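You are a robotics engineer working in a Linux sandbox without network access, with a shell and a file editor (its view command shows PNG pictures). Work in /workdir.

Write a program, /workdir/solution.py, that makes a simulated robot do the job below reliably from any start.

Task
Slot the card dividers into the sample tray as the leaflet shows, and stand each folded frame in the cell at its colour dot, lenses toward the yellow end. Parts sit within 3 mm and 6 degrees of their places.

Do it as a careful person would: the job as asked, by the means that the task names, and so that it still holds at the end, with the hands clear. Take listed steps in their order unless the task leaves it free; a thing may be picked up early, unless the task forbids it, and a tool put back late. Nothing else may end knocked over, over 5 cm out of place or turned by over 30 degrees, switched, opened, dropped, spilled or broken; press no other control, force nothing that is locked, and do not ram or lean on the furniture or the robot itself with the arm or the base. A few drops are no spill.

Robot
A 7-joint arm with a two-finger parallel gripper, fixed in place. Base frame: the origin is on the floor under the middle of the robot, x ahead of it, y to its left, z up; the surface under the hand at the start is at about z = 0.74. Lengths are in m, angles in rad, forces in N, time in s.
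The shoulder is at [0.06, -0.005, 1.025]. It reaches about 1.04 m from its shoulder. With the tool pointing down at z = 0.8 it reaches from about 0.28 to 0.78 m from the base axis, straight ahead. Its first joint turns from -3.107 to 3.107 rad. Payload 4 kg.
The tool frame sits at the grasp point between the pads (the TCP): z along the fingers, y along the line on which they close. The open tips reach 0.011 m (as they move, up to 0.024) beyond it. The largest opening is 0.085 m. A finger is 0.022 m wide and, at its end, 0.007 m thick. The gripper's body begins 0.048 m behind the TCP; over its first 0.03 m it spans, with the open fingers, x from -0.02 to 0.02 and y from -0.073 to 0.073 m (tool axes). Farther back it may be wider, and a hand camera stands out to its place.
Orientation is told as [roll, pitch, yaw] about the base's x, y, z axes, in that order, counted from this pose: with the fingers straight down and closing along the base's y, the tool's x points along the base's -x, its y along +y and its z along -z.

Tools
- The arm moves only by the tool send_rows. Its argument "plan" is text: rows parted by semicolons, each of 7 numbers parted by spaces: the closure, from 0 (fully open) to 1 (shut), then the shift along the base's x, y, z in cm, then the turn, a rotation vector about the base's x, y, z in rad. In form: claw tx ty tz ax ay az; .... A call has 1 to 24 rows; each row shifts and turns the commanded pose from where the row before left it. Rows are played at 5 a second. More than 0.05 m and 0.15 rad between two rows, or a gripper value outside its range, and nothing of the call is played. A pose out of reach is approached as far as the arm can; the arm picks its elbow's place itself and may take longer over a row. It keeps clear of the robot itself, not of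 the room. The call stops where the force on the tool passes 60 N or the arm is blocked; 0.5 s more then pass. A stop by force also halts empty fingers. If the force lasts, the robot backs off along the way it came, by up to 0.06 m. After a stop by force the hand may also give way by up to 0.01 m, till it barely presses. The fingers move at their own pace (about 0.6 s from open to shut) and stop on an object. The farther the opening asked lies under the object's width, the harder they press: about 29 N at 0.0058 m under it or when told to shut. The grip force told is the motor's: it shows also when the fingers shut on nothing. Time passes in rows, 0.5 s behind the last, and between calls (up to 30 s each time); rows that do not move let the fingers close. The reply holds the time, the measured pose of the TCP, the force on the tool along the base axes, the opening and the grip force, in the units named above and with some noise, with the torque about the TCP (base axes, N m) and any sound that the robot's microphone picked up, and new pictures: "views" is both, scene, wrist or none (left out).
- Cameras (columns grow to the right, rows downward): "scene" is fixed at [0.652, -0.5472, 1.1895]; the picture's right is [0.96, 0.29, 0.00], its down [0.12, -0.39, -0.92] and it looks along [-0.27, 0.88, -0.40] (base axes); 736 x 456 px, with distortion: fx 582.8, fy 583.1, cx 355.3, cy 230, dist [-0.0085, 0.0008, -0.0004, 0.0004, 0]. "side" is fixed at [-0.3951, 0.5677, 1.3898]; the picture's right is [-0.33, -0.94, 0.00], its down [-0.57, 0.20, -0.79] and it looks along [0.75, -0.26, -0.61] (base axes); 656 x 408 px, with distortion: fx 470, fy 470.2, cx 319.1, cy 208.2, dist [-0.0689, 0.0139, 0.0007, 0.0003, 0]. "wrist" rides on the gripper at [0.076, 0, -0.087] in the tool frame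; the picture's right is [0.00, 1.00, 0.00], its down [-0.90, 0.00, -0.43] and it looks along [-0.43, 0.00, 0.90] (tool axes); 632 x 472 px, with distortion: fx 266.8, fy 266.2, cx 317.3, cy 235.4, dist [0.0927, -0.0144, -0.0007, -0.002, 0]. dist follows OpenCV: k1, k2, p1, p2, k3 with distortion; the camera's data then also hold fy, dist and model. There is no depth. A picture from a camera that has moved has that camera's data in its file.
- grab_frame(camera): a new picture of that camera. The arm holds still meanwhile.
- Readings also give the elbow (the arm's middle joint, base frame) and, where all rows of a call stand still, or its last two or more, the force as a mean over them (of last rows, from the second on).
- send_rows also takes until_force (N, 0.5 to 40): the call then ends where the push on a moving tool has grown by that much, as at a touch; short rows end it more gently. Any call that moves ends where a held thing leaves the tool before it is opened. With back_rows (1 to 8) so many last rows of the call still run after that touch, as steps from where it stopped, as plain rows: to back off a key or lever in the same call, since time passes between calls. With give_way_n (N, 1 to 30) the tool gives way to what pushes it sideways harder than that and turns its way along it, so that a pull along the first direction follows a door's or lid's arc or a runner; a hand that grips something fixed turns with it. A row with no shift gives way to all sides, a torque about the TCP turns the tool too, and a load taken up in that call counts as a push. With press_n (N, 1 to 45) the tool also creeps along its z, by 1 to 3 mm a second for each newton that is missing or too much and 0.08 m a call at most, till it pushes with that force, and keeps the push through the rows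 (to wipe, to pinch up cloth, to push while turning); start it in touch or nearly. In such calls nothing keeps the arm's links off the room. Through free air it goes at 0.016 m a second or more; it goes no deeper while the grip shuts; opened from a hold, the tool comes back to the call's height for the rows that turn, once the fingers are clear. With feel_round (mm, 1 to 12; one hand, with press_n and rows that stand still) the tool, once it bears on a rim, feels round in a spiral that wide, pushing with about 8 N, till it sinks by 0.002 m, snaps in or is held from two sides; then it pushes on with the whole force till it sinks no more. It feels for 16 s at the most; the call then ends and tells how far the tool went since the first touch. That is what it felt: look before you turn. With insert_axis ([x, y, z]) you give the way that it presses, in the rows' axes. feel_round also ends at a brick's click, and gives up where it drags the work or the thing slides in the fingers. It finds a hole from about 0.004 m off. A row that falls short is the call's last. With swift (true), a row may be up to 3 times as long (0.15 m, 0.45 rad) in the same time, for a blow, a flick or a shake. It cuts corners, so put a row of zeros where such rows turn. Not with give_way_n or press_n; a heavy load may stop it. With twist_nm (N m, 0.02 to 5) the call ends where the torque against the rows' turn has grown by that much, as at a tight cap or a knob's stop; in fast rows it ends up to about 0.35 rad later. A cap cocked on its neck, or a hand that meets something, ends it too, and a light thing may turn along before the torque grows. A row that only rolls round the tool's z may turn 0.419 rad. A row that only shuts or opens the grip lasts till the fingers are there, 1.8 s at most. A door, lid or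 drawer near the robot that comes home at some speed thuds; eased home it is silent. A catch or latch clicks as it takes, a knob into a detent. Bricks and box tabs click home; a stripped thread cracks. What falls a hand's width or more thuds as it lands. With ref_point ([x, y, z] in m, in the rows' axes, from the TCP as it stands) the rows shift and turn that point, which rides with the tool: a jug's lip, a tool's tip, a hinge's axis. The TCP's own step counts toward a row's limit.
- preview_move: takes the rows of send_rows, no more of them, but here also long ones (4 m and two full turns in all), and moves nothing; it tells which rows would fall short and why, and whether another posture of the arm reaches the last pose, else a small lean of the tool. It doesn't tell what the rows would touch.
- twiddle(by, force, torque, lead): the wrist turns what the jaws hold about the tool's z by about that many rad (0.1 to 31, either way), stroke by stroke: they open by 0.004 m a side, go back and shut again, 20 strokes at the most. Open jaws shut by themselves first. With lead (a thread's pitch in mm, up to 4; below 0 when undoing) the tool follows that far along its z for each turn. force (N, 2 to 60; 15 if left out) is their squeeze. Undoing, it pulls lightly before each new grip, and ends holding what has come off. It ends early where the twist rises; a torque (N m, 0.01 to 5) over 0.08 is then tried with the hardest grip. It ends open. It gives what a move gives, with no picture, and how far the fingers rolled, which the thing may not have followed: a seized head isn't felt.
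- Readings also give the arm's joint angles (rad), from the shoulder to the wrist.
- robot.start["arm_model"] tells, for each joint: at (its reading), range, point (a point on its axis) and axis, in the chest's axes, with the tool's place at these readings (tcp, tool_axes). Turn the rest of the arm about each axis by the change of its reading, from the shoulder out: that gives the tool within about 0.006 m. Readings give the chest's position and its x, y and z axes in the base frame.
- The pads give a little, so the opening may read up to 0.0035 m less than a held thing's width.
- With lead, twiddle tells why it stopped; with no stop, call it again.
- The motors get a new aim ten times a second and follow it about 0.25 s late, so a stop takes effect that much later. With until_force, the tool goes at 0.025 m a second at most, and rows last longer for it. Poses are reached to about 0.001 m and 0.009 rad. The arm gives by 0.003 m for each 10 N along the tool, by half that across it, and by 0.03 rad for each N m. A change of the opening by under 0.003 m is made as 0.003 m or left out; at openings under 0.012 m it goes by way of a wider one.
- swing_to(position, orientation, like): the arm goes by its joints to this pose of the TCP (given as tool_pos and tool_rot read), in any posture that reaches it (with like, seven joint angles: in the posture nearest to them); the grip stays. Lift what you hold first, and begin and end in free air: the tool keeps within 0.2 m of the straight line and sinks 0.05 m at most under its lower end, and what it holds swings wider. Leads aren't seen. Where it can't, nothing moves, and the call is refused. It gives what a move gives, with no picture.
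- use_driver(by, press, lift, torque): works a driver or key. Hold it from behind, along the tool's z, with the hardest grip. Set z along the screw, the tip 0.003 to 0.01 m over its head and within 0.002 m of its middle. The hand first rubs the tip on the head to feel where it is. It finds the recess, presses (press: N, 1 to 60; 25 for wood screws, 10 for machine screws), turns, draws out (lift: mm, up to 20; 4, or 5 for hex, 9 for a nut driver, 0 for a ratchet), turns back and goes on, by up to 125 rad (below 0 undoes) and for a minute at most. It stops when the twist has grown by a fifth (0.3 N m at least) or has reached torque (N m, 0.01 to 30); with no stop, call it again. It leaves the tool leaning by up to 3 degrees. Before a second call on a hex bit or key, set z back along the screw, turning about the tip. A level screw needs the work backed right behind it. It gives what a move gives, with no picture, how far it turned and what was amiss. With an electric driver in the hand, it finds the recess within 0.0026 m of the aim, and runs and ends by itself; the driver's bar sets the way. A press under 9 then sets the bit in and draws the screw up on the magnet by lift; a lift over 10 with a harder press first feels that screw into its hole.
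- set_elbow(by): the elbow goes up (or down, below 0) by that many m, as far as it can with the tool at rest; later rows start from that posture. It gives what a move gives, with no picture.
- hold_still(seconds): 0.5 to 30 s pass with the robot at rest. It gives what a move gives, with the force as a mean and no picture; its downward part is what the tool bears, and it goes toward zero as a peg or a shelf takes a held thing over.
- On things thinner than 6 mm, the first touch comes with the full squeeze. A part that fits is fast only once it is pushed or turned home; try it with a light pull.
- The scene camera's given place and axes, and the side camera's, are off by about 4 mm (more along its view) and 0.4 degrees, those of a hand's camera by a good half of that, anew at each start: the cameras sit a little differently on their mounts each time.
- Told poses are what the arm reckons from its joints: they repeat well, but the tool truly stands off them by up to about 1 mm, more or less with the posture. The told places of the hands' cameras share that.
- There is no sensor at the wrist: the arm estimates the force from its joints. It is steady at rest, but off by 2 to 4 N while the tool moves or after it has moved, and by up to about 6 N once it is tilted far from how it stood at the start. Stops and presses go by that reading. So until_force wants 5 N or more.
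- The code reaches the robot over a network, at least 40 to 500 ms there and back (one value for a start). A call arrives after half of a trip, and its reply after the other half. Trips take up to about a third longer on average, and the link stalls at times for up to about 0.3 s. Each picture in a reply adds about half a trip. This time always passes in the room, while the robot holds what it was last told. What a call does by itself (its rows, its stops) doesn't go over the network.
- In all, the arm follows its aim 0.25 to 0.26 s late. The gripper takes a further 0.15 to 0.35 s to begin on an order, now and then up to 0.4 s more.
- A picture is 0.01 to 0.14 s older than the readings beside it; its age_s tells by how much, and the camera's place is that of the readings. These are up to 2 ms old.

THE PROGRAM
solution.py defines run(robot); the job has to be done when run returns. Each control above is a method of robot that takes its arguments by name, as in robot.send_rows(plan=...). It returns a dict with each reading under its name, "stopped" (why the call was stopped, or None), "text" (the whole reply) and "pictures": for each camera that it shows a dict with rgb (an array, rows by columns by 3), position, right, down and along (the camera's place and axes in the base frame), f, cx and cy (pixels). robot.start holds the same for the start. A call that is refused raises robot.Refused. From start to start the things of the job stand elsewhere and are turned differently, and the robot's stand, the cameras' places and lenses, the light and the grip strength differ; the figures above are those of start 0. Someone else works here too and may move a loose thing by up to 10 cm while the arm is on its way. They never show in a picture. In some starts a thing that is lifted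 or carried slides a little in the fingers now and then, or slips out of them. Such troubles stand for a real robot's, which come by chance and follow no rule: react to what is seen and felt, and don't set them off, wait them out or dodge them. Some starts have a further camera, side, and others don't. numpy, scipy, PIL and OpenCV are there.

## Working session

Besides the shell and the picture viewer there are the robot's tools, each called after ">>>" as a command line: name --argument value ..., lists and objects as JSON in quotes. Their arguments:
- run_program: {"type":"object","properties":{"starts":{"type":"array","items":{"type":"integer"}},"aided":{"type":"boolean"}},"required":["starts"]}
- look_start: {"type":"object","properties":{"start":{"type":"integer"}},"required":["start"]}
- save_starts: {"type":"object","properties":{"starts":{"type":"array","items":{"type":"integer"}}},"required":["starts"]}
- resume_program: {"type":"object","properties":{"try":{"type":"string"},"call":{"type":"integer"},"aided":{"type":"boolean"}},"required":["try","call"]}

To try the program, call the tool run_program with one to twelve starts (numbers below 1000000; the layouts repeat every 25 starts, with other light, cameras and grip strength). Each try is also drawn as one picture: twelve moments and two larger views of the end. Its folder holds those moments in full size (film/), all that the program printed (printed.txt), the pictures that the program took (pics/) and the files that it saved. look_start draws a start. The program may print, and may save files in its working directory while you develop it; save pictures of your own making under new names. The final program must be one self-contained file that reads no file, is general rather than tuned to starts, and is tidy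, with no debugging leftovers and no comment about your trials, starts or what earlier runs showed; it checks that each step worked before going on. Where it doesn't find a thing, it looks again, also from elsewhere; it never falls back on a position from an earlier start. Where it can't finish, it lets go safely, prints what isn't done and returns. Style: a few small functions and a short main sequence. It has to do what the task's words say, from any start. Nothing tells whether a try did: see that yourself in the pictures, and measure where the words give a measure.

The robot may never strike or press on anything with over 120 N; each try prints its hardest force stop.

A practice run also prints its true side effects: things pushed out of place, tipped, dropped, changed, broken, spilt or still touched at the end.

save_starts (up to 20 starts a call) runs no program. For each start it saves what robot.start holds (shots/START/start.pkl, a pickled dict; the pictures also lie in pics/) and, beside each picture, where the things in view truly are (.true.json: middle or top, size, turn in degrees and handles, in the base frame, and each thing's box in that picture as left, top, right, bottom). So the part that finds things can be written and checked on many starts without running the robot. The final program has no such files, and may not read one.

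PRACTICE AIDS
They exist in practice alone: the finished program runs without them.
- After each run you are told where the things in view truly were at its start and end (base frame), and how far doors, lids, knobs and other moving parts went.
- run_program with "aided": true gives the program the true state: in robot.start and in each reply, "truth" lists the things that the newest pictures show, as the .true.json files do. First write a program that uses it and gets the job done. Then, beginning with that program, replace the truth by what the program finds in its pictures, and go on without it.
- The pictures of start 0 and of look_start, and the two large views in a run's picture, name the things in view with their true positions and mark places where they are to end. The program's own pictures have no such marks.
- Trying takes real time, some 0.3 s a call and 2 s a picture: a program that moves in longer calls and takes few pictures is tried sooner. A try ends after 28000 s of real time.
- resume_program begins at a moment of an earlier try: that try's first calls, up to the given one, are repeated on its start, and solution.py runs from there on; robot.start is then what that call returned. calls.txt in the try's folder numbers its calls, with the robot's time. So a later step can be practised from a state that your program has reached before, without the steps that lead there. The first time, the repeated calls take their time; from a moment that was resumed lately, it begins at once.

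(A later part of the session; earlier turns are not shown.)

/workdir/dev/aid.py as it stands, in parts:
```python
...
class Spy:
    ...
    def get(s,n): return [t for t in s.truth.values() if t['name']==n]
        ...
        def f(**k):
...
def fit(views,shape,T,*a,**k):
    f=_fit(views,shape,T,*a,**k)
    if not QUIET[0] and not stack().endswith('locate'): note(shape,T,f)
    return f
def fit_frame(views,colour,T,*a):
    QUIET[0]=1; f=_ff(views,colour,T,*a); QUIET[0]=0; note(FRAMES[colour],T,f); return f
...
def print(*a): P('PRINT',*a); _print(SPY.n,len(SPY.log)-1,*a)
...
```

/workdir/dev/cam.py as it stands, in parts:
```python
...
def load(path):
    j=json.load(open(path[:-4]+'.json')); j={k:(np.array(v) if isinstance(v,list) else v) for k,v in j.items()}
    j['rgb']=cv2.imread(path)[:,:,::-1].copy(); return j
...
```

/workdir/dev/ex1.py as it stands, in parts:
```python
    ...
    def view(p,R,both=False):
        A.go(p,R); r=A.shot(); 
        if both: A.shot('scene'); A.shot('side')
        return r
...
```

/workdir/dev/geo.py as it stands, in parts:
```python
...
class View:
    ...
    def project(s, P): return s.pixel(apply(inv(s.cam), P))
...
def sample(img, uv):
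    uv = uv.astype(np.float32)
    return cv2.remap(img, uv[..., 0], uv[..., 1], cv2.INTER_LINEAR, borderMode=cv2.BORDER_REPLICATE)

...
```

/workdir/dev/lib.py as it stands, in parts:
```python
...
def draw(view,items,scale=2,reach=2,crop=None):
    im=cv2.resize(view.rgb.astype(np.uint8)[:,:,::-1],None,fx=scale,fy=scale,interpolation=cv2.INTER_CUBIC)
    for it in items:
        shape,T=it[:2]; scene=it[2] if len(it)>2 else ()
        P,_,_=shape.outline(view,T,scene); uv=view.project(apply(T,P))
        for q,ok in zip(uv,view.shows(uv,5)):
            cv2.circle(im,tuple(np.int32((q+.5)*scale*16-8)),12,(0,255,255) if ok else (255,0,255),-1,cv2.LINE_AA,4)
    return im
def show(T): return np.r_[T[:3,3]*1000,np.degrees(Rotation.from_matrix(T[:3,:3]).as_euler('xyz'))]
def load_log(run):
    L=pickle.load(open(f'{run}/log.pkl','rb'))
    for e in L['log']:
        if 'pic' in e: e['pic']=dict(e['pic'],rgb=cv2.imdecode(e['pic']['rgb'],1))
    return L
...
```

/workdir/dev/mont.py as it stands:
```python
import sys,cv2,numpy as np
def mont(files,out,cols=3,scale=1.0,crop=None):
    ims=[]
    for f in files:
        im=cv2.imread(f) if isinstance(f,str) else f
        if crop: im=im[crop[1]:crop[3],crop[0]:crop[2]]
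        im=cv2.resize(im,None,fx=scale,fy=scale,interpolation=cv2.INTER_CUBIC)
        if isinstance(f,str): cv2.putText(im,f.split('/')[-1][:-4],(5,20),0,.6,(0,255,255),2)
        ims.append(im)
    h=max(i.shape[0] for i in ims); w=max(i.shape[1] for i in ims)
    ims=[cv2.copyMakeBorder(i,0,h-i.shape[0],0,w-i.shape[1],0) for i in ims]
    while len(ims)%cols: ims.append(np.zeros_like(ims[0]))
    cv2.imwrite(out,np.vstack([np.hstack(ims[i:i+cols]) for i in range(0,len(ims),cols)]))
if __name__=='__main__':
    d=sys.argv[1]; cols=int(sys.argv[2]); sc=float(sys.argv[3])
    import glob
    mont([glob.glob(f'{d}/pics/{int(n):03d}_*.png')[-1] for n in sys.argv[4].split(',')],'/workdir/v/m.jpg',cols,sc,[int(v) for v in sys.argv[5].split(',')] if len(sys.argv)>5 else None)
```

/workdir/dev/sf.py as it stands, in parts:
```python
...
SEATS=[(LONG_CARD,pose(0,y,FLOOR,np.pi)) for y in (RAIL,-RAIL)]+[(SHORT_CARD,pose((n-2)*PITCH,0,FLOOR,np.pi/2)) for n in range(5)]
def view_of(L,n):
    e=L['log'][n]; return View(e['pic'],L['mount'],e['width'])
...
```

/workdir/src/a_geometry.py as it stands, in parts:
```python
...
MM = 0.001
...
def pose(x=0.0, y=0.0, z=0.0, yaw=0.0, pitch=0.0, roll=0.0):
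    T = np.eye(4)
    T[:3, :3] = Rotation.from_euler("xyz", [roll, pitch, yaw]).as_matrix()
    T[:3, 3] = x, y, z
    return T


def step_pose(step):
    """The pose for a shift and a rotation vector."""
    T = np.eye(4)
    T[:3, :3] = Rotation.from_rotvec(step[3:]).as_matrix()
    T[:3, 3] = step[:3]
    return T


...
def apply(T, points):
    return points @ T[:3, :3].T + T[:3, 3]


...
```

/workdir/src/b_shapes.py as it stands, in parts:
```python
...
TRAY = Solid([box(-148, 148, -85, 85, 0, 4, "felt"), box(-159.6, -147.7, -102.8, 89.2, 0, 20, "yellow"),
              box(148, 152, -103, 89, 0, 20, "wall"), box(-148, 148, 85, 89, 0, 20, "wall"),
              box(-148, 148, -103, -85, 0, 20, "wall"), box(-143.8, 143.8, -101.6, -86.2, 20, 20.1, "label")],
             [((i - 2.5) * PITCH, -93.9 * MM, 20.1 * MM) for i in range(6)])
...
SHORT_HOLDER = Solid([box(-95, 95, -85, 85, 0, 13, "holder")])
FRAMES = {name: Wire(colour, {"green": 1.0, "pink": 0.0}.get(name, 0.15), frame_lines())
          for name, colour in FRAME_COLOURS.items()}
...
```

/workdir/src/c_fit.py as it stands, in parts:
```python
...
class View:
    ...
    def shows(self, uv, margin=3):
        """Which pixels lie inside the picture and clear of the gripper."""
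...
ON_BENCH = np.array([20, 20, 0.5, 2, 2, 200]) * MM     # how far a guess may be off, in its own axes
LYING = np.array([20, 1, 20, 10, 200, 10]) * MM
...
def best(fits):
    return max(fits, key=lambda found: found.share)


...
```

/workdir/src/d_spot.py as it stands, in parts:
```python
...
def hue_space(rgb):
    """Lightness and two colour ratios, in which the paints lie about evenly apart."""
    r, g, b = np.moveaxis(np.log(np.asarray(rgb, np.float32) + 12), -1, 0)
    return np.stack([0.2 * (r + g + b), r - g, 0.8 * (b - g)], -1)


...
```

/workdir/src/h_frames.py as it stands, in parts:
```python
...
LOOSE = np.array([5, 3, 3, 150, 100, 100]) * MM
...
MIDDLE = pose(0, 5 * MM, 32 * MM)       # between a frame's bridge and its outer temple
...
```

```bash
cd /workdir; grep -n -A16 -m1 "MOVE brown" runs/020_start31/log.txt | cut -c1-250; echo; awk '$1>=300 && $1<=352' runs/020_start32/log.txt | cut -c1-300
```

```text
271:273 77 MOVE brown frame
272-275 78 take brown 0.84 0.83 299 d [ 0.08 -0.37  0.38 -0.12  0.02 -0.26] true -0.2 -0.0 -0.4 yaw 0.1 tilt 0
273-282 78 take/pinch/touch z 45.0 F [1.3, 1.6, -3.6] w 33.2 None 
274-283 78 take/pinch/grip/open_to z 45.2 F [1.1, 1.6, -3.1] w 24.0 None 
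275-285 79 take/in_hand brown 0.30 0.27 90 d [-2.73 -2.68 -0.44 -4.14  4.24  3.41] true 1.1 4.9 -0.8 yaw 6.4 tilt 15
276-285 79 take/in_hand brown 0.29 0.10 109 d [ 5.3   0.62 -7.17 -1.49  2.78  3.74] true -7.7 -2.1 5.6 yaw 6.2 tilt 15
277-285 79 take/in_hand brown 0.27 0.09 96 d [ 7.68 -2.79 -7.24 -6.62  1.34  3.87] true -10.0 -3.2 6.7 yaw 5.9 tilt 15
278-288 80 carry/visit tray 0.83 0.83 213 d [-0.84  0.36  0.42 -0.08 -0.06  0.07] true 1.3 0.4 -0.4 yaw -0.4 tilt 0
279-288 80 carry/visit tray 0.77 0.83 197 d [-0.8   0.32  0.39 -0.08 -0.06  0.01] true 1.2 0.5 -0.4 yaw -0.4 tilt 0
280-288 80 carry/in_hand brown 0.38 0.25 85 d [-6.25 -5.04  2.42 -1.7   6.17  2.92] true 5.2 7.2 -1.6 yaw 9.0 tilt 12
281-288 80 carry/in_hand brown 0.35 0.12 100 d [-1.46  2.15 -3.75  0.02  4.48  2.58] true -0.7 -3.6 4.3 yaw 9.4 tilt 12
282-288 80 carry/in_hand brown 0.30 0.14 79 d [ 2.01 -1.39 -2.71 -6.1   6.14  2.74] true -4.3 -4.1 3.5 yaw 8.6 tilt 12
283-293 80 carry/set_down/touch z 49.9 F [4.7, -1.5, 2.5] w 23.6 None 
284-297 81 is_home/is_home/visit tray 0.93 0.66 241 d [-0.02  0.06  0.26 -0.05 -0.   -0.13] true -0.1 0.4 -0.3 yaw -0.3 tilt 0
285-297 81 is_home/is_home/visit tray 0.93 0.66 241 d [-0.02  0.06  0.26 -0.05 -0.   -0.13] true -0.1 0.4 -0.3 yaw -0.3 tilt 0
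286-297 81 is_home/is_home brown 0.20 0.63 67 d [-2.89  2.14  0.06  0.01  0.    0.24] true 0.6 -1.4 -0.1 yaw 10.5 tilt 27
287-297 81 HOME brown frame False

302 70 is_home/is_home/visit tray 1.00 1.00 240 d [-0.31  0.03  0.56 -0.04 -0.03  0.03] true 0.7 0.9 -0.6 yaw -0.0 tilt 0
302 70 is_home/is_home/visit tray 1.00 1.00 240 d [-0.3   0.03  0.56 -0.04 -0.02  0.03] true 0.7 0.9 -0.6 yaw -0.0 tilt 0
302 70 is_home/is_home pink 0.89 0.41 415 d [ 0.1   0.91  0.51  0.02 -0.    0.52] true 1.0 0.4 -0.5 yaw -0.5 tilt 0
302 70 HOME pink frame True
302 70 MOVE green frame
304 71 take green 0.71 0.76 282 d [-0.29  0.45  0.22 -0.11 -0.   -0.18] true 0.2 -0.2 -0.2 yaw 0.3 tilt 0
310 71 take/pinch/touch z 47.3 F [1.2, 0.6, -2.7] w 32.9 None 
311 71 take/pinch/grip/open_to z 47.2 F [1.7, 0.0, -2.7] w 24.0 None 
313 72 take/in_hand green 0.92 0.69 332 d [ 0.37  0.56  0.14  0.19 -0.79  1.94] true -0.2 -0.1 0.1 yaw -0.6 tilt 1
314 72 carry/visit/travel z 119.5 F [-0.3, 0.1, -3.2] w 0.0 stopped in row 4: the held thing left the tool; the commanded pose is now the measured one 
314 72 PRINT TROUBLE carry/visit/travel it slipped out of the fingers
317 73 is_home/is_home/visit tray 0.99 0.98 238 d [-0.2   0.3   0.68 -0.01 -0.03 -0.03] true 0.9 0.6 -0.7 yaw 0.0 tilt 0
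317 73 is_home/is_home/visit tray 0.99 0.98 238 d [-0.2   0.3   0.68 -0.01 -0.03 -0.03] true 0.9 0.6 -0.7 yaw 0.0 tilt 0
317 73 is_home/is_home green 0.13 0.16 59 d [-2.59  7.61  0.06  0.   -0.    2.65] true 1.3 -55.9 -0.1 yaw -2.6 tilt 0
317 73 HOME green frame False
317 73 MOVE green frame
319 74 take green 0.09 0.08 41 d [-9.99 -8.17 -0.02  0.   -0.   -0.45] true -13.2 4.2 6.6 yaw 6.8 tilt 90
319 74 take green 0.27 0.10 135 d [-2.89 -0.24 -5.6   0.33  4.98 -0.03] true -20.5 0.2 2.0 yaw 0.0 tilt 90
336 82 SPOT {'tray': [423, 389, 740, 0, 0, -65], 'long holder': [271, 215, 740, 0, 0, 141], 'short holder': [236, 647, 740, 0, 0, -141], 'green': [519, 55, 746, 90, 0, -143], 'black': [493, 88, 746, 89, 0, 36]}
336 82 PRINT SEARCH take/locate 5 ['green', 'black']
339 83 take green 0.70 0.67 339 d [-0.47  0.9   1.03 -0.65 -0.03  0.12] true 0.2 -0.9 -0.5 yaw -0.1 tilt 90
344 83 take/pinch/touch z 20.7 F [0.0, 0.3, -1.7] w 63.1 None 
345 83 take/pinch/grip/open_to z 22.1 F [-0.4, -0.2, 1.5] w 59.5 None 
347 84 take/in_hand green 0.45 0.41 162 d [-1.02  2.08 -0.26  2.65 -0.17  0.85] true -0.1 -2.8 0.5 yaw -1.0 tilt 90
347 84 PRINT STAGE green frame
349 84 stage/travel z 119.1 F [1.2, -0.1, -1.2] w 0.0 stopped in row 6: the held thing left the tool; the commanded pose is now the measured one 
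349 84 PRINT TROUBLE stage/travel it slipped out of the fingers
352 85 is_home/is_home/visit tray 0.98 0.97 238 d [ 0.02 -0.39  0.45 -0.02 -0.02  0.01] true 0.9 0.9 -0.5 yaw 0.0 tilt 0
352 85 is_home/is_home/visit tray 0.98 0.97 238 d [ 0.02 -0.39  0.45 -0.02 -0.02  0.01] true 0.9 0.9 -0.5 yaw 0.0 tilt 0
352 85 is_home/is_home green 0.12 0.12 55 d [-2.75  7.66 -0.22 -0.   -0.    2.72] true 1.0 -55.9 0.2 yaw -2.7 tilt 0
352 85 HOME green frame False
352 85 MOVE green frame
```

```bash
cd /workdir; for s in 17 22 23 24; do echo == $s; grep -B9 -A0 "HOME.*False" runs/020_start$s/log.txt | grep -v "visit" | cut -c1-170 | head -32; done
```

```text
== 17
86 26 insert tray 0.98 1.00 98 d [-0.01  0.26  0.35 -0.03  0.02 -0.01] true 0.3 -0.2 -0.3 yaw 0.2 tilt 0
86 26 insert scard 0.81 0.33 96 d [ 0.71  0.    0.16 -0.    0.01  0.1 ] true -3.2 0.2 -0.1 yaw 0.0 tilt 0
88 26 insert/feel z 54.5 F [-1.9, -0.2, 3.7] w 2.4 stopped in row 7: the force on the tool changed by as much as was asked; the commanded pose now lies on the ro 
92 27 is_home/is_home/inspect scard 0.05 0.60 9 d [-0.84 -0.88 -5.04  1.01 -0.24 -0.01] true -2.3 0.8 19.0 yaw 0.2 tilt 1
92 27 is_home/is_home/inspect scard 0.55 0.60 143 d [-3.07 -0.28  8.85 -0.36  5.34  0.09] true 0.6 -0.2 -2.0 yaw 0.1 tilt 1
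92 27 is_home/is_home/inspect scard 0.93 1.00 249 d [-2.04  1.39 12.46 -0.94 -3.95 -0.09] true -2.2 -1.7 -6.2 yaw 0.3 tilt 1
92 27 is_home/is_home/inspect scard 0.99 1.00 263 d [-3.6  -0.55  0.78 -0.12  0.99 -0.  ] true 0.4 0.1 -1.8 yaw 0.2 tilt 1
92 27 HOME short divider 1 False
--
125 34 insert tray 0.97 0.96 111 d [ 0.09  0.27  0.48  0.01  0.01 -0.03] true 0.6 -0.2 -0.5 yaw 0.2 tilt 0
125 34 insert scard 0.76 0.33 91 d [ 0.38 -0.01  0.15 -0.    0.01  0.07] true -2.9 -0.0 0.3 yaw 0.2 tilt 0
133 34 insert/feel z 55.4 F [-0.3, -0.6, 3.5] w 2.4 stopped in row 7: the force on the tool changed by as much as was asked; the commanded pose now lies on the ro 
137 35 is_home/is_home/inspect scard 0.07 0.60 12 d [-0.21 -0.7  -6.24  0.79 -1.16 -0.02] true -2.6 1.3 20.3 yaw 0.2 tilt 1
137 35 is_home/is_home/inspect scard 0.82 0.80 218 d [-2.53 -0.21  8.72 -0.32  5.44  0.06] true 0.0 0.5 -2.0 yaw 0.1 tilt 1
137 35 is_home/is_home/inspect scard 0.99 1.00 264 d [-3.86 -0.18  8.23 -0.01 -4.04 -0.17] true -0.1 0.5 -2.0 yaw 0.3 tilt 1
137 35 is_home/is_home/inspect scard 1.00 1.00 264 d [-3.19 -0.17  1.07 -0.04  0.85 -0.08] true -0.1 0.5 -2.1 yaw 0.3 tilt 1
137 35 HOME short divider 2 False
--
146 37 insert tray 0.97 0.98 89 d [ 0.03  0.03  0.43  0.    0.01 -0.02] true 0.6 -0.3 -0.4 yaw 0.2 tilt 0
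146 37 insert scard 0.78 0.33 97 d [-0.02 -0.06  0.13  0.    0.01 -0.  ] true -3.2 0.0 -1.4 yaw 0.2 tilt 0
148 37 insert/feel z 61.8 F [-1.0, -0.5, 1.8] w 2.4 stopped in row 7: the force on the tool changed by as much as was asked; the commanded pose now lies on the ro 
152 38 is_home/is_home/inspect scard 0.05 0.60 9 d [-0.97 -1.02 -4.9   1.17 -0.23 -0.01] true -3.4 1.0 18.9 yaw 0.2 tilt 1
152 38 is_home/is_home/inspect scard 0.85 0.80 227 d [-3.31 -0.4   8.53 -0.29  5.71  0.08] true -0.3 0.0 -1.7 yaw 0.1 tilt 1
152 38 is_home/is_home/inspect scard 0.88 0.33 232 d [-0.85  0.45 10.09 -0.51 -3.93 -0.06] true -4.4 -0.8 -3.7 yaw 0.3 tilt 1
152 38 is_home/is_home/inspect scard 1.00 1.00 264 d [-4.03 -0.39  0.8  -0.16  1.08 -0.02] true -0.4 0.0 -1.8 yaw 0.2 tilt 1
152 38 HOME short divider 2 False
== 22
303 68 take/pinch/grip/open_to z 46.6 F [-0.6, -1.6, 0.2] w 24.1 None 
305 69 take/in_hand green 0.87 0.67 318 d [-0.63  0.11  0.28  0.56 -0.34  1.23] true -0.4 -0.9 0.3 yaw 0.3 tilt 1
307 70 carry/in_hand green 0.83 0.75 300 d [ 0.04 -0.01 -0.8  -0.18  0.19  0.66] true -0.4 0.4 -0.4 yaw -0.1 tilt 0
312 70 carry/set_down/touch z 50.5 F [-0.2, -0.6, 3.3] w 24.1 None 
316 71 is_home/is_home green 0.69 0.58 301 d [ 2.   -0.9  -0.09 -0.07 -0.01  0.18] true -0.2 0.6 0.1 yaw -0.4 tilt 0
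316 71 HOME green frame False
== 23
113 31 insert tray 0.97 0.97 169 d [ 0.32  0.09  0.65 -0.08  0.04  0.04] true -0.5 0.4 -0.6 yaw -0.1 tilt 0
113 31 insert scard 0.75 0.33 85 d [ 2.73 -0.04  0.15 -0.    0.02  0.04] true -4.5 -0.0 -0.5 yaw -0.6 tilt 1
116 31 insert/feel z 52.8 F [0.1, -0.7, 0.6] w 2.4 stopped in row 7: the force on the tool changed by as much as was asked; the commanded pose now lies on the ro 
120 32 is_home/is_home/inspect scard 0.07 0.60 12 d [-2.43  0.62 -2.87 -0.78 -0.1   0.04] true -2.9 0.1 16.9 yaw -0.2 tilt 1
120 32 is_home/is_home/inspect scard 0.36 0.20 94 d [-3.44  1.18  5.61  1.29  2.88  0.05] true -1.4 -0.2 1.3 yaw -0.2 tilt 1
120 32 is_home/is_home/inspect scard 0.84 0.67 222 d [-0.44 -0.5  11.34  1.27 -3.91  0.03] true -5.9 1.4 -5.0 yaw -0.1 tilt 1
120 32 is_home/is_home/inspect scard 0.89 0.60 238 d [-2.12 -1.12  5.34  1.5   1.25  0.09] true -3.1 1.9 -6.5 yaw -0.2 tilt 1
120 32 HOME short divider 2 False
--
130 34 insert tray 0.92 0.95 160 d [ 0.28  0.07  0.7  -0.05  0.05  0.02] true -0.2 0.4 -0.7 yaw -0.1 tilt 0
130 34 insert scard 0.81 1.00 99 d [-0.03 -0.01  0.15  0.    0.01 -0.01] true -4.3 0.3 -7.1 yaw -0.0 tilt 2
136 34 insert/feel z 67.0 F [-0.5, -1.7, 1.2] w 2.4 stopped in row 5: the force on the tool changed by as much as was asked; the commanded pose now lies on the ro 
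140 35 is_home/is_home/inspect scard 0.09 0.60 15 d [-2.4   0.1  -2.47  0.03 -1.04  0.05] true -0.3 0.5 16.5 yaw -0.0 tilt 1
140 35 is_home/is_home/inspect scard 0.86 0.60 228 d [-2.77  0.54  8.18  0.58  5.54 -0.05] true 0.5 0.0 -1.4 yaw 0.1 tilt 1
140 35 is_home/is_home/inspect scard 0.94 0.60 251 d [-3.78  0.41  7.97  0.58 -4.13  0.13] true 0.1 0.1 -1.8 yaw -0.1 tilt 1
140 35 is_home/is_home/inspect scard 0.96 1.00 255 d [-3.4   0.57  0.38  0.52  0.78  0.05] true 0.4 -0.0 -1.4 yaw 0.0 tilt 1
140 35 HOME short divider 2 False
--
294 82 PRINT SEARCH take/locate 8 []
313 90 SPOT {'tray': [462, 507, 740, 0, 0, -36], 'long holder': [294, 357, 740, 0, 0, -45], 'short holder': [202, 682, 740, 0, 0, -120], 'red': [486, 198, 740, 0, 0, -138
313 90 PRINT SEARCH take/locate 9 []
316 91 take black 0.04 0.11 15 d [-11.67  29.2   -0.01  -0.     0.   -25.86] true -141.4 265.5 0.0 yaw -68.3 tilt 0
316 91 take black 0.05 0.18 12 d [-0.96  0.02 14.43 -0.02 23.21  0.01] true 117.5 -6.5 -330.3 yaw 0.0 tilt 0
316 91 PRINT TROUBLE take it did not show where it was
320 92 is_home/is_home black 0.14 0.23 55 d [-2.56  5.37 -0.04  0.    0.    4.82] true -32.1 -169.2 9.0 yaw 64.3 tilt 0
320 92 HOME black frame False
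--
450 120 PRINT SEARCH take/locate 4 []
452 121 take black 0.06 0.25 31 d [-12.03 -33.57  -0.04  -0.     0.    21.42] true -146.2 -354.4 13.0 yaw 3.4 tilt 0
452 121 take black 0.13 0.05 28 d [-6.19 -0.05  5.11 -0.06  2.7   0.01] true -31.6 6.0 405.0 yaw 0.0 tilt 0
470 129 SPOT {'tray': [462, 508, 740, 0, 0, -36], 'long holder': [294, 357, 740, 0, 0, -45], 'short holder': [202, 683, 740, 0, 0, -120]}
470 129 PRINT SEARCH take/locate 3 []
== 24
41 16 insert tray 0.88 1.00 146 d [-0.65  0.64  0.71 -0.04 -0.    0.08] true 3.3 -0.2 -0.7 yaw 0.3 tilt 0
41 16 insert lcard 0.89 1.00 59 d [ 0.03 -0.05  0.    0.    0.   -0.  ] true -2.4 0.2 -4.6 yaw 0.6 tilt 2
49 16 insert/feel z 47.0 F [-2.9, -1.5, 2.2] w 2.8 None 
53 17 is_home/is_home/inspect lcard 0.94 1.00 439 d [ 1.4  -0.56  8.38  0.1  -2.61 -0.27] true -3.7 -0.4 -8.2 yaw -0.5 tilt 3
53 17 is_home/is_home/inspect lcard 0.94 1.00 440 d [ 1.34 -0.56  0.81  0.08  0.26 -0.3 ] true -3.7 -0.4 -8.2 yaw -0.4 tilt 3
53 17 is_home/is_home/inspect lcard 0.94 1.00 442 d [ 1.46 -0.56  0.95  0.11 -5.48 -0.25] true -3.8 -0.4 -8.2 yaw -0.5 tilt 3
53 17 is_home/is_home/inspect lcard 0.94 1.00 440 d [ 1.43 -0.56 -6.62  0.09 -2.6  -0.27] true -3.8 -0.4 -8.2 yaw -0.5 tilt 3
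53 17 HOME long divider 1 False
--
193 49 insert tray 0.95 0.96 129 d [ 0.04 -0.06  0.22 -0.06 -0.   -0.01] true 1.9 0.1 -0.2 yaw 0.4 tilt 0
193 49 insert scard 0.82 0.33 65 d [ 0.53  0.01  0.02 -0.   -0.    0.  ] true -2.8 0.9 -3.3 yaw 0.3 tilt 1
197 49 insert/feel z 56.0 F [-0.2, 1.2, 2.2] w 2.4 stopped in row 7: the force on the tool changed by as much as was asked; the commanded pose now lies on the ro 
201 50 is_home/is_home/inspect scard 0.14 0.60 24 d [-0.92  0.15 -4.81 -0.09  1.08 -0.  ] true -1.9 0.1 18.8 yaw 0.3 tilt 1
201 50 is_home/is_home/inspect scard 1.00 1.00 266 d [-2.91 -0.73  8.12  0.16  5.83 -0.07] true 1.2 1.0 -1.3 yaw 0.4 tilt 1
201 50 is_home/is_home/inspect scard 0.95 0.60 250 d [-2.84  0.17  5.48 -0.25 -4.06  0.06] true -0.1 0.1 0.8 yaw 0.3 tilt 1
201 50 is_home/is_home/inspect scard 0.99 1.00 264 d [-3.56 -0.73  0.34  0.14  0.91  0.  ] true 1.1 1.0 -1.3 yaw 0.3 tilt 1
201 50 HOME short divider 5 False
```

```bash
cd /workdir/dev; python3 sf.py 020_start31 78,79,80,81 1.0 brown && cp ../v/m.jpg ../v/a.jpg; python3 sf.py 020_start23 54,55,56,57 1.0 black; python3 - <<'EOF'
import pickle,numpy as np
for run,a,b in (('020_start31',281,294),('020_start23',221,235)):
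    for k,tag,r in pickle.load(open(f'/workdir/runs/{run}/log.pkl','rb'))['moves']:
        if a<=k<=b and ('touch' in tag or 'grip' in tag or 'lift' in tag): print(k,tag,r['tool_pos'],np.degrees(r['tool_rot']).round(0),r['grip_width'])
EOF
```

```text
281 take/pinch/touch/feel [0.9087, 0.1316, 0.788] [ 15. -24. -33.] 0.0332
282 take/pinch/touch [0.911, 0.1319, 0.785] [ 15. -24. -33.] 0.0332
283 take/pinch/grip/open_to [0.9109, 0.1321, 0.7852] [ 15. -24. -33.] 0.024
284 take/pinch/lift [0.9104, 0.1316, 0.8444] [ 16. -25. -34.] 0.024
292 carry/set_down/touch/feel [0.4363, 0.3395, 0.7941] [  15.  -24. -133.] 0.0236
293 carry/set_down/touch [0.4376, 0.3387, 0.7899] [  16.  -24. -133.] 0.0236
221 take/pinch/touch/feel [0.7981, 0.3327, 0.7894] [ 18. -10. -19.] 0.0328
222 take/pinch/touch [0.7989, 0.3335, 0.7858] [ 18. -10. -19.] 0.0328
223 take/pinch/grip/open_to [0.7996, 0.3331, 0.7873] [ 18. -10. -19.] 0.0264
224 take/pinch/lift [0.7995, 0.3333, 0.8457] [ 18. -10. -19.] 0.0244
232 stage/set_down/touch/feel [0.2248, 0.6956, 0.802] [ 18. -11. -67.] 0.024
233 stage/set_down/touch [0.2249, 0.6961, 0.7992] [ 18. -10. -67.] 0.024
```

View /workdir/v/a.jpg

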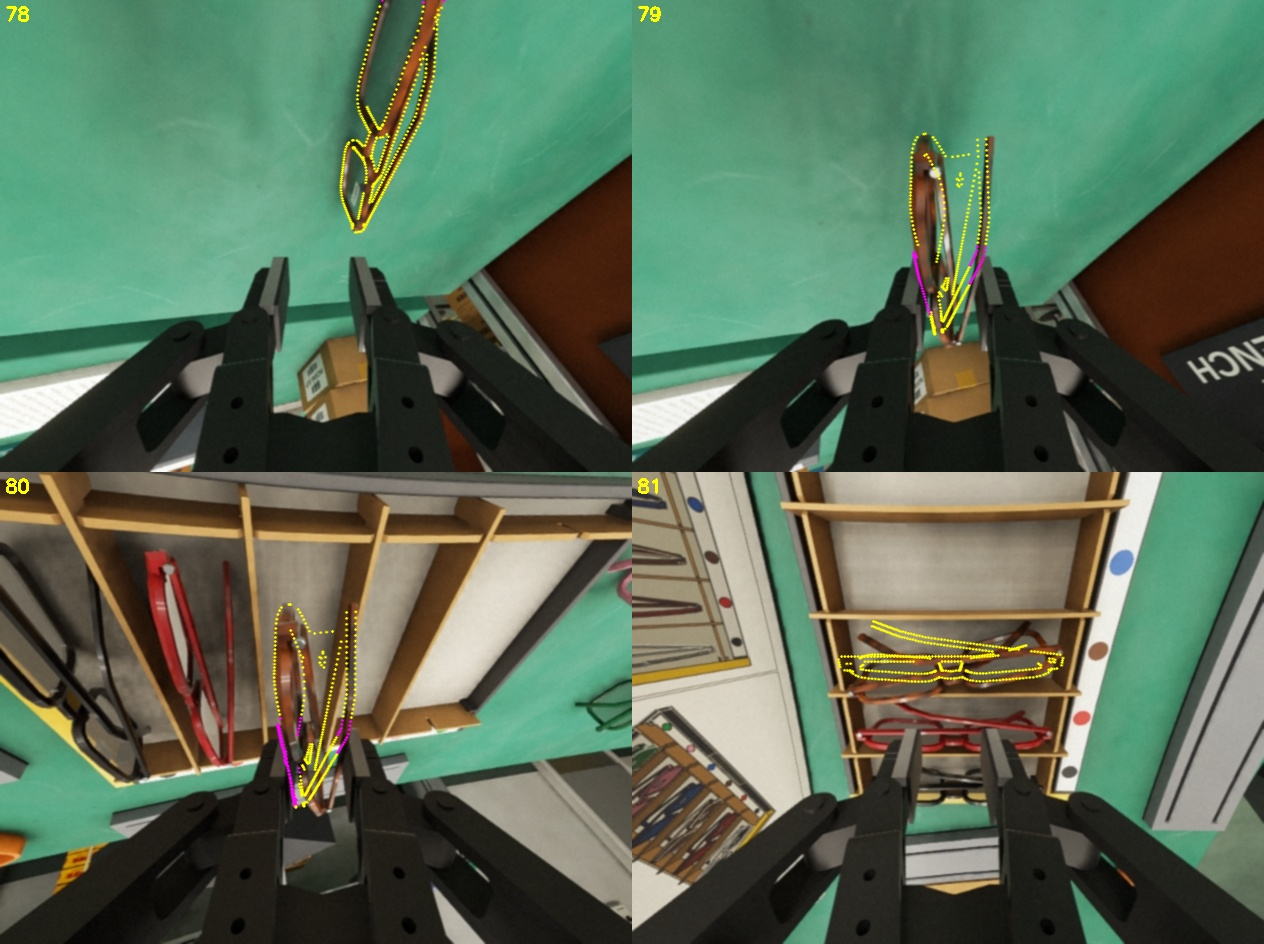

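View /workdir/v/m.jpg

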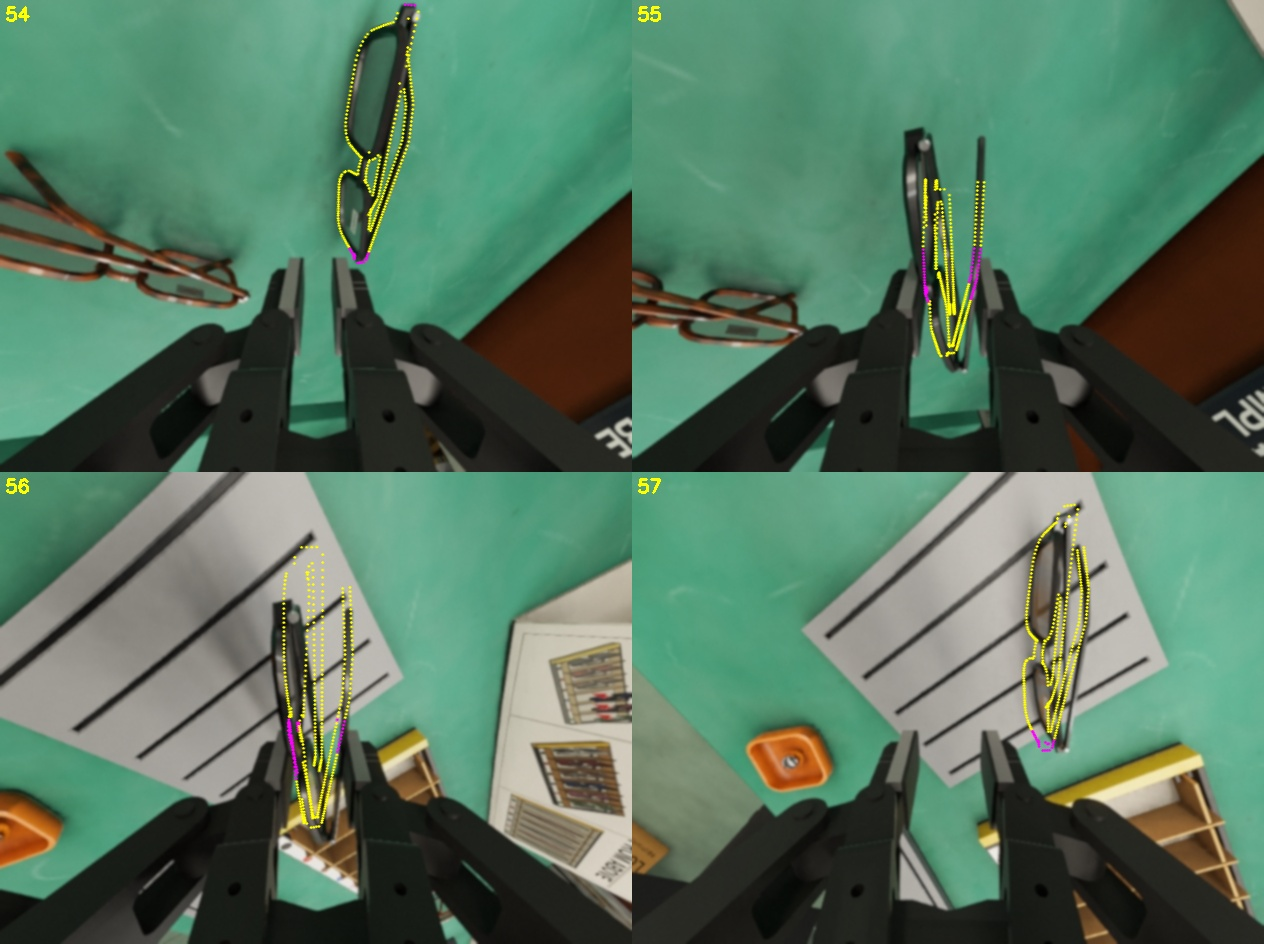

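```bash
cd /workdir/dev; cat > t_hunt.py <<'EOF'
from lib import *
import time
from sf import view_of,SEATS
cases=[('020_start31',79,'brown','hand'),('020_start31',80,'brown','hand'),('020_start23',55,'black','hand'),('020_start23',56,'black','hand'),('020_start23',57,'black','stand'),('020_start31',81,'brown','cell'),('020_start32',74,'green','lying'),('020_start32',84,'green','hand')]
Ls={}; ims=[]
for run,n,c,kind in cases:
    L=Ls.setdefault(run,None) or load_log('/workdir/runs/'+run); Ls[run]=L
    v=view_of(L,n); F=[f for f in L['log'][n]['fits'] if f[0]==c]; T=F[-1][1] if kind=='lying' else F[len(F)//2][1]
    tray=L['poses']['tray']; scene=[(TRAY,tray),*[(k,tray@p) for k,p in SEATS],(SHORT_HOLDER,L['poses']['short holder'])]
    spread={'hand':LOOSE,'stand':ON_BENCH,'cell':np.array([5,5,3,300,100,150])*MM,'lying':LYING}[kind]
    kick={'hand':np.array([4,2,2,120,80,80]),'stand':np.array([8,8,0,0,0,150]),'cell':np.array([4,6,2,300,60,120]),'lying':np.array([15,0,15,0,200,0])}[kind]*MM
    rng=np.random.default_rng(0); t=time.time(); R=[]
    for k in range(60):
        g=T@MIDDLE@step_pose(kick*rng.normal(size=6))@inv(MIDDLE)
        R.append(fit([v],FRAMES[c],g,scene,spread))
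    b=best(R); s=np.array([r.share for r in R])
    print(run,n,c,kind,'%.0f ms'%((time.time()-t)/60*1000),'best %.2f'%b.share,'hits',(s>b.share-.08).sum(),np.sort(s)[::-1][:8],show(inv(T@MIDDLE)@b.pose@MIDDLE))
    ims.append(draw(v,[(FRAMES[c],b.pose,scene)],1)[40:400,150:500])
mont(ims,'/workdir/v/m.jpg',4)
EOF
python3 t_hunt.py
```

```text
020_start31 79 brown hand 83 ms best 0.91 hits 2 [0.91 0.91 0.72 0.68 0.54 0.35 0.35 0.31] [-1.48 -0.39  2.95  7.03 -0.28 10.41]
020_start31 80 brown hand 74 ms best 0.55 hits 1 [0.55 0.43 0.39 0.35 0.35 0.35 0.35 0.34] [ 4.63  0.95  0.9   5.08  1.8  11.44]
020_start23 55 black hand 68 ms best 0.87 hits 2 [0.87 0.87 0.54 0.45 0.41 0.39 0.37 0.37] [-2.19  0.4   3.85 10.54 -0.47  9.71]
020_start23 56 black hand 71 ms best 0.87 hits 2 [0.87 0.86 0.39 0.37 0.36 0.36 0.35 0.35] [-0.73  0.48  4.11  9.18  0.47  9.56]
020_start23 57 black stand 67 ms best 0.31 hits 2 [0.31 0.26 0.14 0.13 0.13 0.13 0.12 0.12] [-21.73 -27.13   0.1   -0.    -0.   -31.29]
020_start31 81 brown cell 71 ms best 0.63 hits 1 [0.63 0.45 0.44 0.43 0.42 0.38 0.37 0.34] [-3.1  -4.52  2.33 27.54 -0.55 11.48]
020_start32 74 green lying 80 ms best 0.66 hits 1 [0.66 0.51 0.34 0.3  0.3  0.28 0.28 0.23] [-20.11   1.4   -2.58  -0.69   6.78  -0.26]
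020_start32 84 green hand 70 ms best 0.48 hits 21 [0.48 0.48 0.48 0.46 0.46 0.46 0.46 0.45] [-0.95 -0.1  -0.71 -0.49  0.73 -0.39]
```

View /workdir/v/m.jpg

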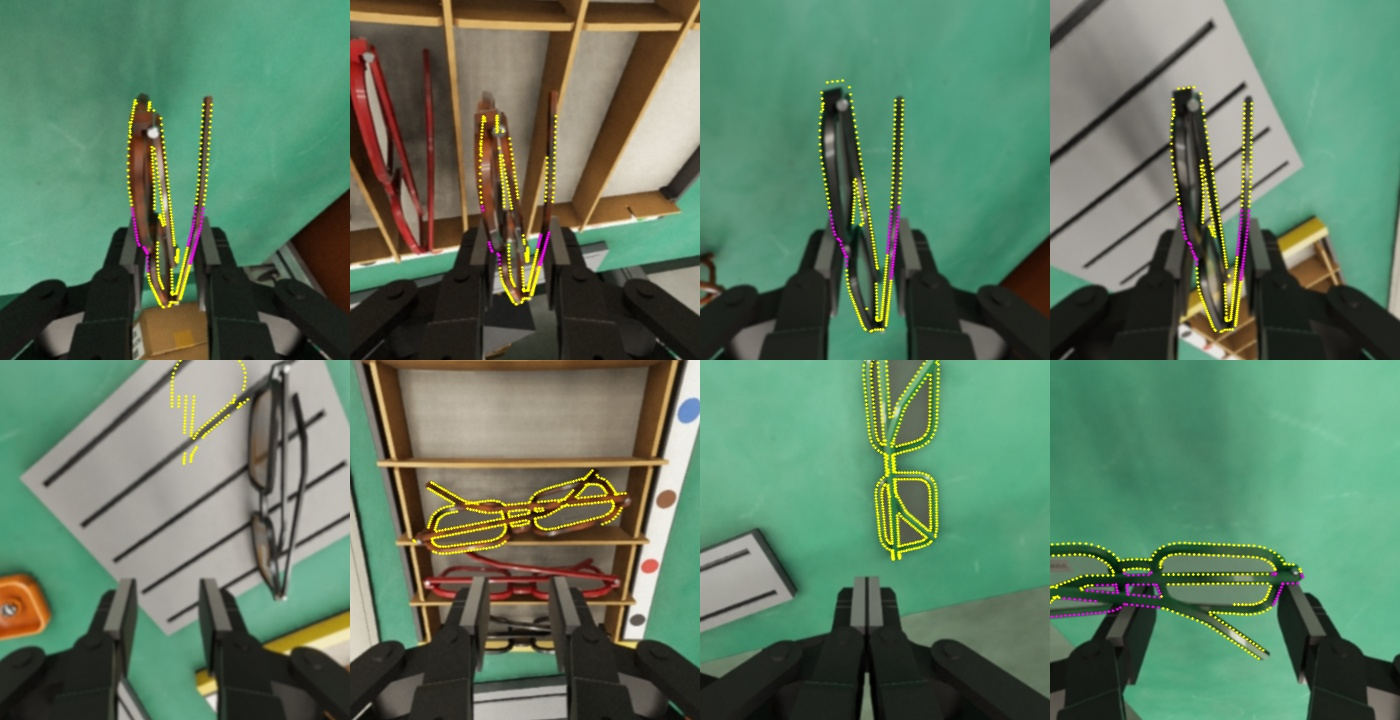

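```bash
cd /workdir/dev; cat > t_hunt.py <<'EOF'
from lib import *
import time
from sf import view_of,SEATS
def likeness(view, colour, at):
    """How far each pixel goes from its surroundings toward a colour."""
    scale = view.focal / norm(at - view.eye)
    around = cv2.medianBlur(np.uint8(view.rgb), 2 * int(20 * MM * scale) + 1)
    seen, step = (hue_space(c) - hue_space(around) for c in (view.rgb, colour))
    along = (seen * step).sum(2) / ((step * step).sum(2) + 0.05)
    return np.float32(np.clip(1.5 * along, 0, 1) * np.exp(-norm(seen - along[..., None] * step, axis=2) ** 2 / 0.1))
def hunt(view, shape, T, spread, N=3000):
    like = likeness(view, shape.colour, T[:3, 3]); rng = np.random.default_rng(0)
    steps, points = np.zeros((1, 6)), shape.points[::3] - MIDDLE[:3, 3]
    scale = view.focal / norm(T[:3,3] - view.eye)
    for size, blur in ((1, 2.5), (0.35, 1.5), (0.15, 1)):
        steps = rng.choice(steps, N) + size * spread * rng.normal(size=(N, 6))
        uv = view.project(apply(T @ MIDDLE, points @ Rotation.from_rotvec(-steps[:, 3:]).as_matrix() + steps[:, None, :3]))
        shown = view.shows(uv)
        score = (sample(cv2.GaussianBlur(like, (0, 0), blur * MM * scale), uv) * shown).sum(1) / (shown.sum(1) + 15)
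        steps = steps[np.argsort(-score)[:60]]
    return [T @ MIDDLE @ step_pose(s) @ inv(MIDDLE) for s in steps[::8]], like
if __name__=='__main__':
  cases=[('020_start31',79,'brown','hand'),('020_start31',80,'brown','hand'),('020_start23',55,'black','hand'),('020_start23',56,'black','hand'),('020_start23',57,'black','stand'),('020_start31',81,'brown','cell'),('020_start32',74,'green','lying'),('020_start32',84,'green','hand')]
  Ls={}; ims=[]; lk=[]
  for run,n,c,kind in cases:
    L=Ls.setdefault(run,None) or load_log('/workdir/runs/'+run); Ls[run]=L
    v=view_of(L,n); F=[f for f in L['log'][n]['fits'] if f[0]==c]; T=F[-1][1] if kind=='lying' else F[(len(F)-1)//2][1]
    tray=L['poses']['tray']; scene=[(TRAY,tray),*[(k,tray@p) for k,p in SEATS],(SHORT_HOLDER,L['poses']['short holder'])]
    spread={'hand':LOOSE,'stand':ON_BENCH,'cell':np.array([5,5,3,300,100,150])*MM,'lying':LYING}[kind]
    t=time.time(); G,like=hunt(v,FRAMES[c],T,spread); t1=time.time()-t
    R=[fit([v],FRAMES[c],g,scene,spread,(8,5,3,2)) for g in G]
    b=best(R); s=np.array([r.share for r in R])
    print(run,n,c,kind,'%.1f %.1f s'%(t1,time.time()-t),'best %.2f'%b.share,s,show(inv(T@MIDDLE)@b.pose@MIDDLE))
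    lk.append(cv2.resize(cv2.cvtColor(np.uint8(like*255),cv2.COLOR_GRAY2BGR)[40:400,150:500],None,fx=.7,fy=.7))
  mont(lk,'/workdir/v/m.jpg',4)
EOF
python3 t_hunt.py
```

```text
020_start31 79 brown hand 0.2 0.6 s best 0.36 [0.34 0.29 0.36 0.28 0.22 0.23 0.2  0.2 ] [-3.8  -3.2   2.1   1.1  12.    7.39]
020_start31 80 brown hand 0.1 0.5 s best 0.37 [0.31 0.2  0.35 0.35 0.35 0.31 0.37 0.31] [-17.4   10.13  -1.56  14.25 -13.21  -0.34]
020_start23 55 black hand 0.1 0.5 s best 0.89 [0.89 0.89 0.89 0.89 0.89 0.88 0.89 0.89] [-0.64  0.56  3.85 10.32  0.31  9.83]
020_start23 56 black hand 0.1 0.6 s best 0.87 [0.87 0.87 0.86 0.87 0.87 0.87 0.87 0.87] [-0.73  0.48  4.11  9.18  0.46  9.56]
020_start23 57 black stand 0.1 0.6 s best 0.64 [0.63 0.62 0.64 0.64 0.62 0.62 0.62 0.62] [-2.47 11.81 -0.72 -0.06 -0.06  9.83]
020_start31 81 brown cell 0.1 0.5 s best 0.43 [0.4  0.43 0.42 0.4  0.4  0.38 0.41 0.4 ] [-2.55 -7.25 -3.32  5.72 -2.41 11.97]
020_start32 74 green lying 0.1 0.6 s best 0.67 [0.67 0.65 0.65 0.66 0.66 0.64 0.65 0.65] [-20.09   1.69  -2.64  -1.27   6.76  -0.52]
020_start32 84 green hand 0.1 0.5 s best 0.43 [0.41 0.42 0.42 0.43 0.43 0.41 0.41 0.42] [-1.3   0.82  0.12  1.98 -0.41  1.05]
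```

View /workdir/v/m.jpg

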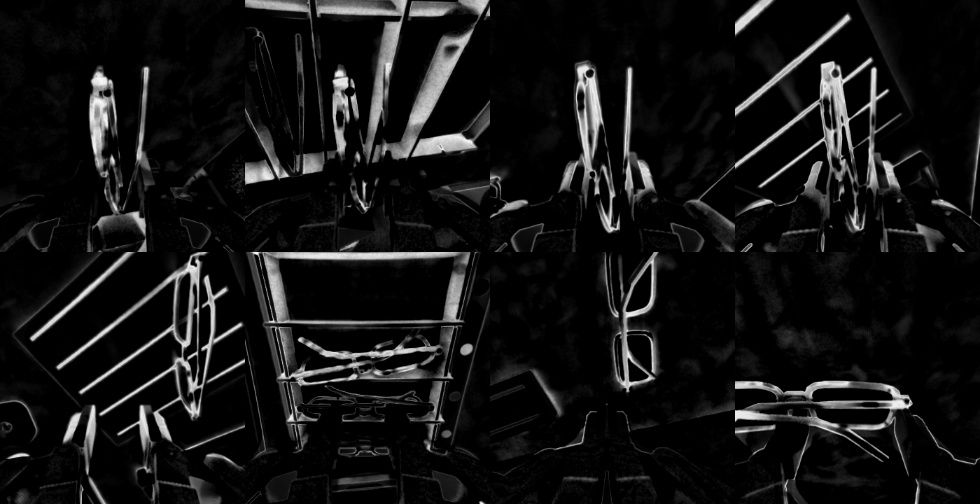

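```bash
cd /workdir/dev; cat > t_bench.py <<'EOF'
from lib import *
import time,collections
from sf import view_of,SEATS
from multiprocessing import Pool
cv2.setNumThreads(1)
def likeness(view, colour, scale, tol):
    around = cv2.medianBlur(np.uint8(view.rgb), 2 * int(20 * MM * scale) + 1)
    seen, step = (hue_space(c) - hue_space(around) for c in (view.rgb, colour))
    along = (seen * step).sum(2) / ((step * step).sum(2) + 0.05)
    return np.float32(np.clip(2 * along, 0, 1) * np.exp(-norm(seen - along[..., None] * step, axis=2) ** 2 / tol))
def hunt(view, shape, T, spread, N=1000, K=8, dog=0.7, tol=0.2, keep=15):
    scale = view.focal / norm(T[:3,3] - view.eye)
    like = likeness(view, shape.colour, scale, tol); rng = np.random.default_rng(0); points = shape.points[::3] - MIDDLE[:3, 3]
    maps=[cv2.GaussianBlur(like, (0, 0), b * MM * scale)-dog*cv2.GaussianBlur(like, (0, 0), 3 * b * MM * scale) for b in (2,1.3,.8)]
    for _ in range(K):
        steps = np.zeros((1, 6))
        for size, m in zip((1,.3,.12),maps):
            steps = rng.choice(steps, N) + size * spread * rng.normal(size=(N, 6))
            uv = view.project(apply(T @ MIDDLE, points @ Rotation.from_rotvec(-steps[:, 3:]).as_matrix() + steps[:, None, :3]))
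            shown = view.shows(uv)
            score = (sample(m, uv) * shown).sum(1) / (shown.sum(1) + 15)
            steps = steps[np.argsort(-score)[:keep]]
        yield T @ MIDDLE @ step_pose(steps[0]) @ inv(MIDDLE)
def cases():
    out=[]; rng=np.random.default_rng(1)
    for run in ('020_start17','020_start22','020_start24','020_start25','012_start16','012_start21'):
        L=load_log('/workdir/runs/'+run); tray=L['poses']['tray']
        for n,e in enumerate(L['log']):
            F=[f for f in e.get('fits',[]) if f[0] in FRAMES and f[3]>.6]
            if not F or rng.random()>.6: continue
            f=max(F,key=lambda f:f[3]); kind='cell' if 'is_home' in e['tag'] else 'carry' if 'carry' in e['tag'] else 'hand' if e['width']<.03 and abs(inv(view_of(L,n).hand)@f[2])[:3,3].max()<.06 else 'stand'
            out.append((view_of(L,n),f[0],f[2],kind,tray,rng.normal(size=6)))
    return out
def job(a):
    (v,c,T,kind,tray,z),kw=a
    scene=[(TRAY,tray),*[(k,tray@p) for k,p in SEATS]]
    spread=LOOSE if kind in('hand','carry') else ON_BENCH if kind=='stand' else np.array([5,5,3,300,100,150])*MM
    G=T@MIDDLE@step_pose(np.clip(z,-1.5,1.5)*spread*.8)@inv(MIDDLE); t=time.time()
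    b=fit_frame([v],c,G,scene,spread) if kw is None else best(fit([v],FRAMES[c],g,scene,spread,(8,5,3,2)) for g in hunt(v,FRAMES[c],G,spread,**kw))
    P=FRAMES[c].points
    return kind,c,norm(apply(b.pose,P)-apply(T,P),axis=1).mean()<3*MM,time.time()-t
if __name__=='__main__':
    CS=cases(); print(collections.Counter(c[3] for c in CS))
    for kw in eval(sys.argv[1]):
        with Pool(2) as p: R=p.map(job,[(c,kw) for c in CS])
        print(kw,'%.2f'%np.mean([r[2] for r in R]),{k:round(np.mean([r[2] for r in R if k in r[:2]]),2) for k in ('hand','carry','stand','cell',*FRAMES)},'%.1fs'%np.mean([r[3] for r in R]),flush=True)
EOF
OMP_NUM_THREADS=1 OPENBLAS_NUM_THREADS=1 python3 t_bench.py "[None,{},{'dog':0},{'dog':1},{'keep':4}]" | sed 's/np.float64//g'
```

```text
Counter({'cell': 44, 'stand': 25, 'carry': 22, 'hand': 21})
None 0.60 {'hand': (0.95), 'carry': (0.59), 'stand': (0.4), 'cell': (0.55), 'black': (0.62), 'red': (0.63), 'brown': (0.58), 'blue': (0.76), 'pink': (0.41), 'green': (0.55)} 0.3s
{} 0.98 {'hand': (1.0), 'carry': (1.0), 'stand': (1.0), 'cell': (0.95), 'black': (1.0), 'red': (1.0), 'brown': (0.95), 'blue': (1.0), 'pink': (0.94), 'green': (1.0)} 0.7s
{'dog': 0} 0.94 {'hand': (1.0), 'carry': (1.0), 'stand': (1.0), 'cell': (0.84), 'black': (1.0), 'red': (1.0), 'brown': (0.68), 'blue': (1.0), 'pink': (0.94), 'green': (1.0)} 0.7s
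{'dog': 1} 1.00 {'hand': (1.0), 'carry': (1.0), 'stand': (1.0), 'cell': (1.0), 'black': (1.0), 'red': (1.0), 'brown': (1.0), 'blue': (1.0), 'pink': (1.0), 'green': (1.0)} 0.7s
{'keep': 4} 0.96 {'hand': (0.95), 'carry': (1.0), 'stand': (1.0), 'cell': (0.93), 'black': (1.0), 'red': (1.0), 'brown': (0.84), 'blue': (1.0), 'pink': (1.0), 'green': (0.95)} 0.7s
```

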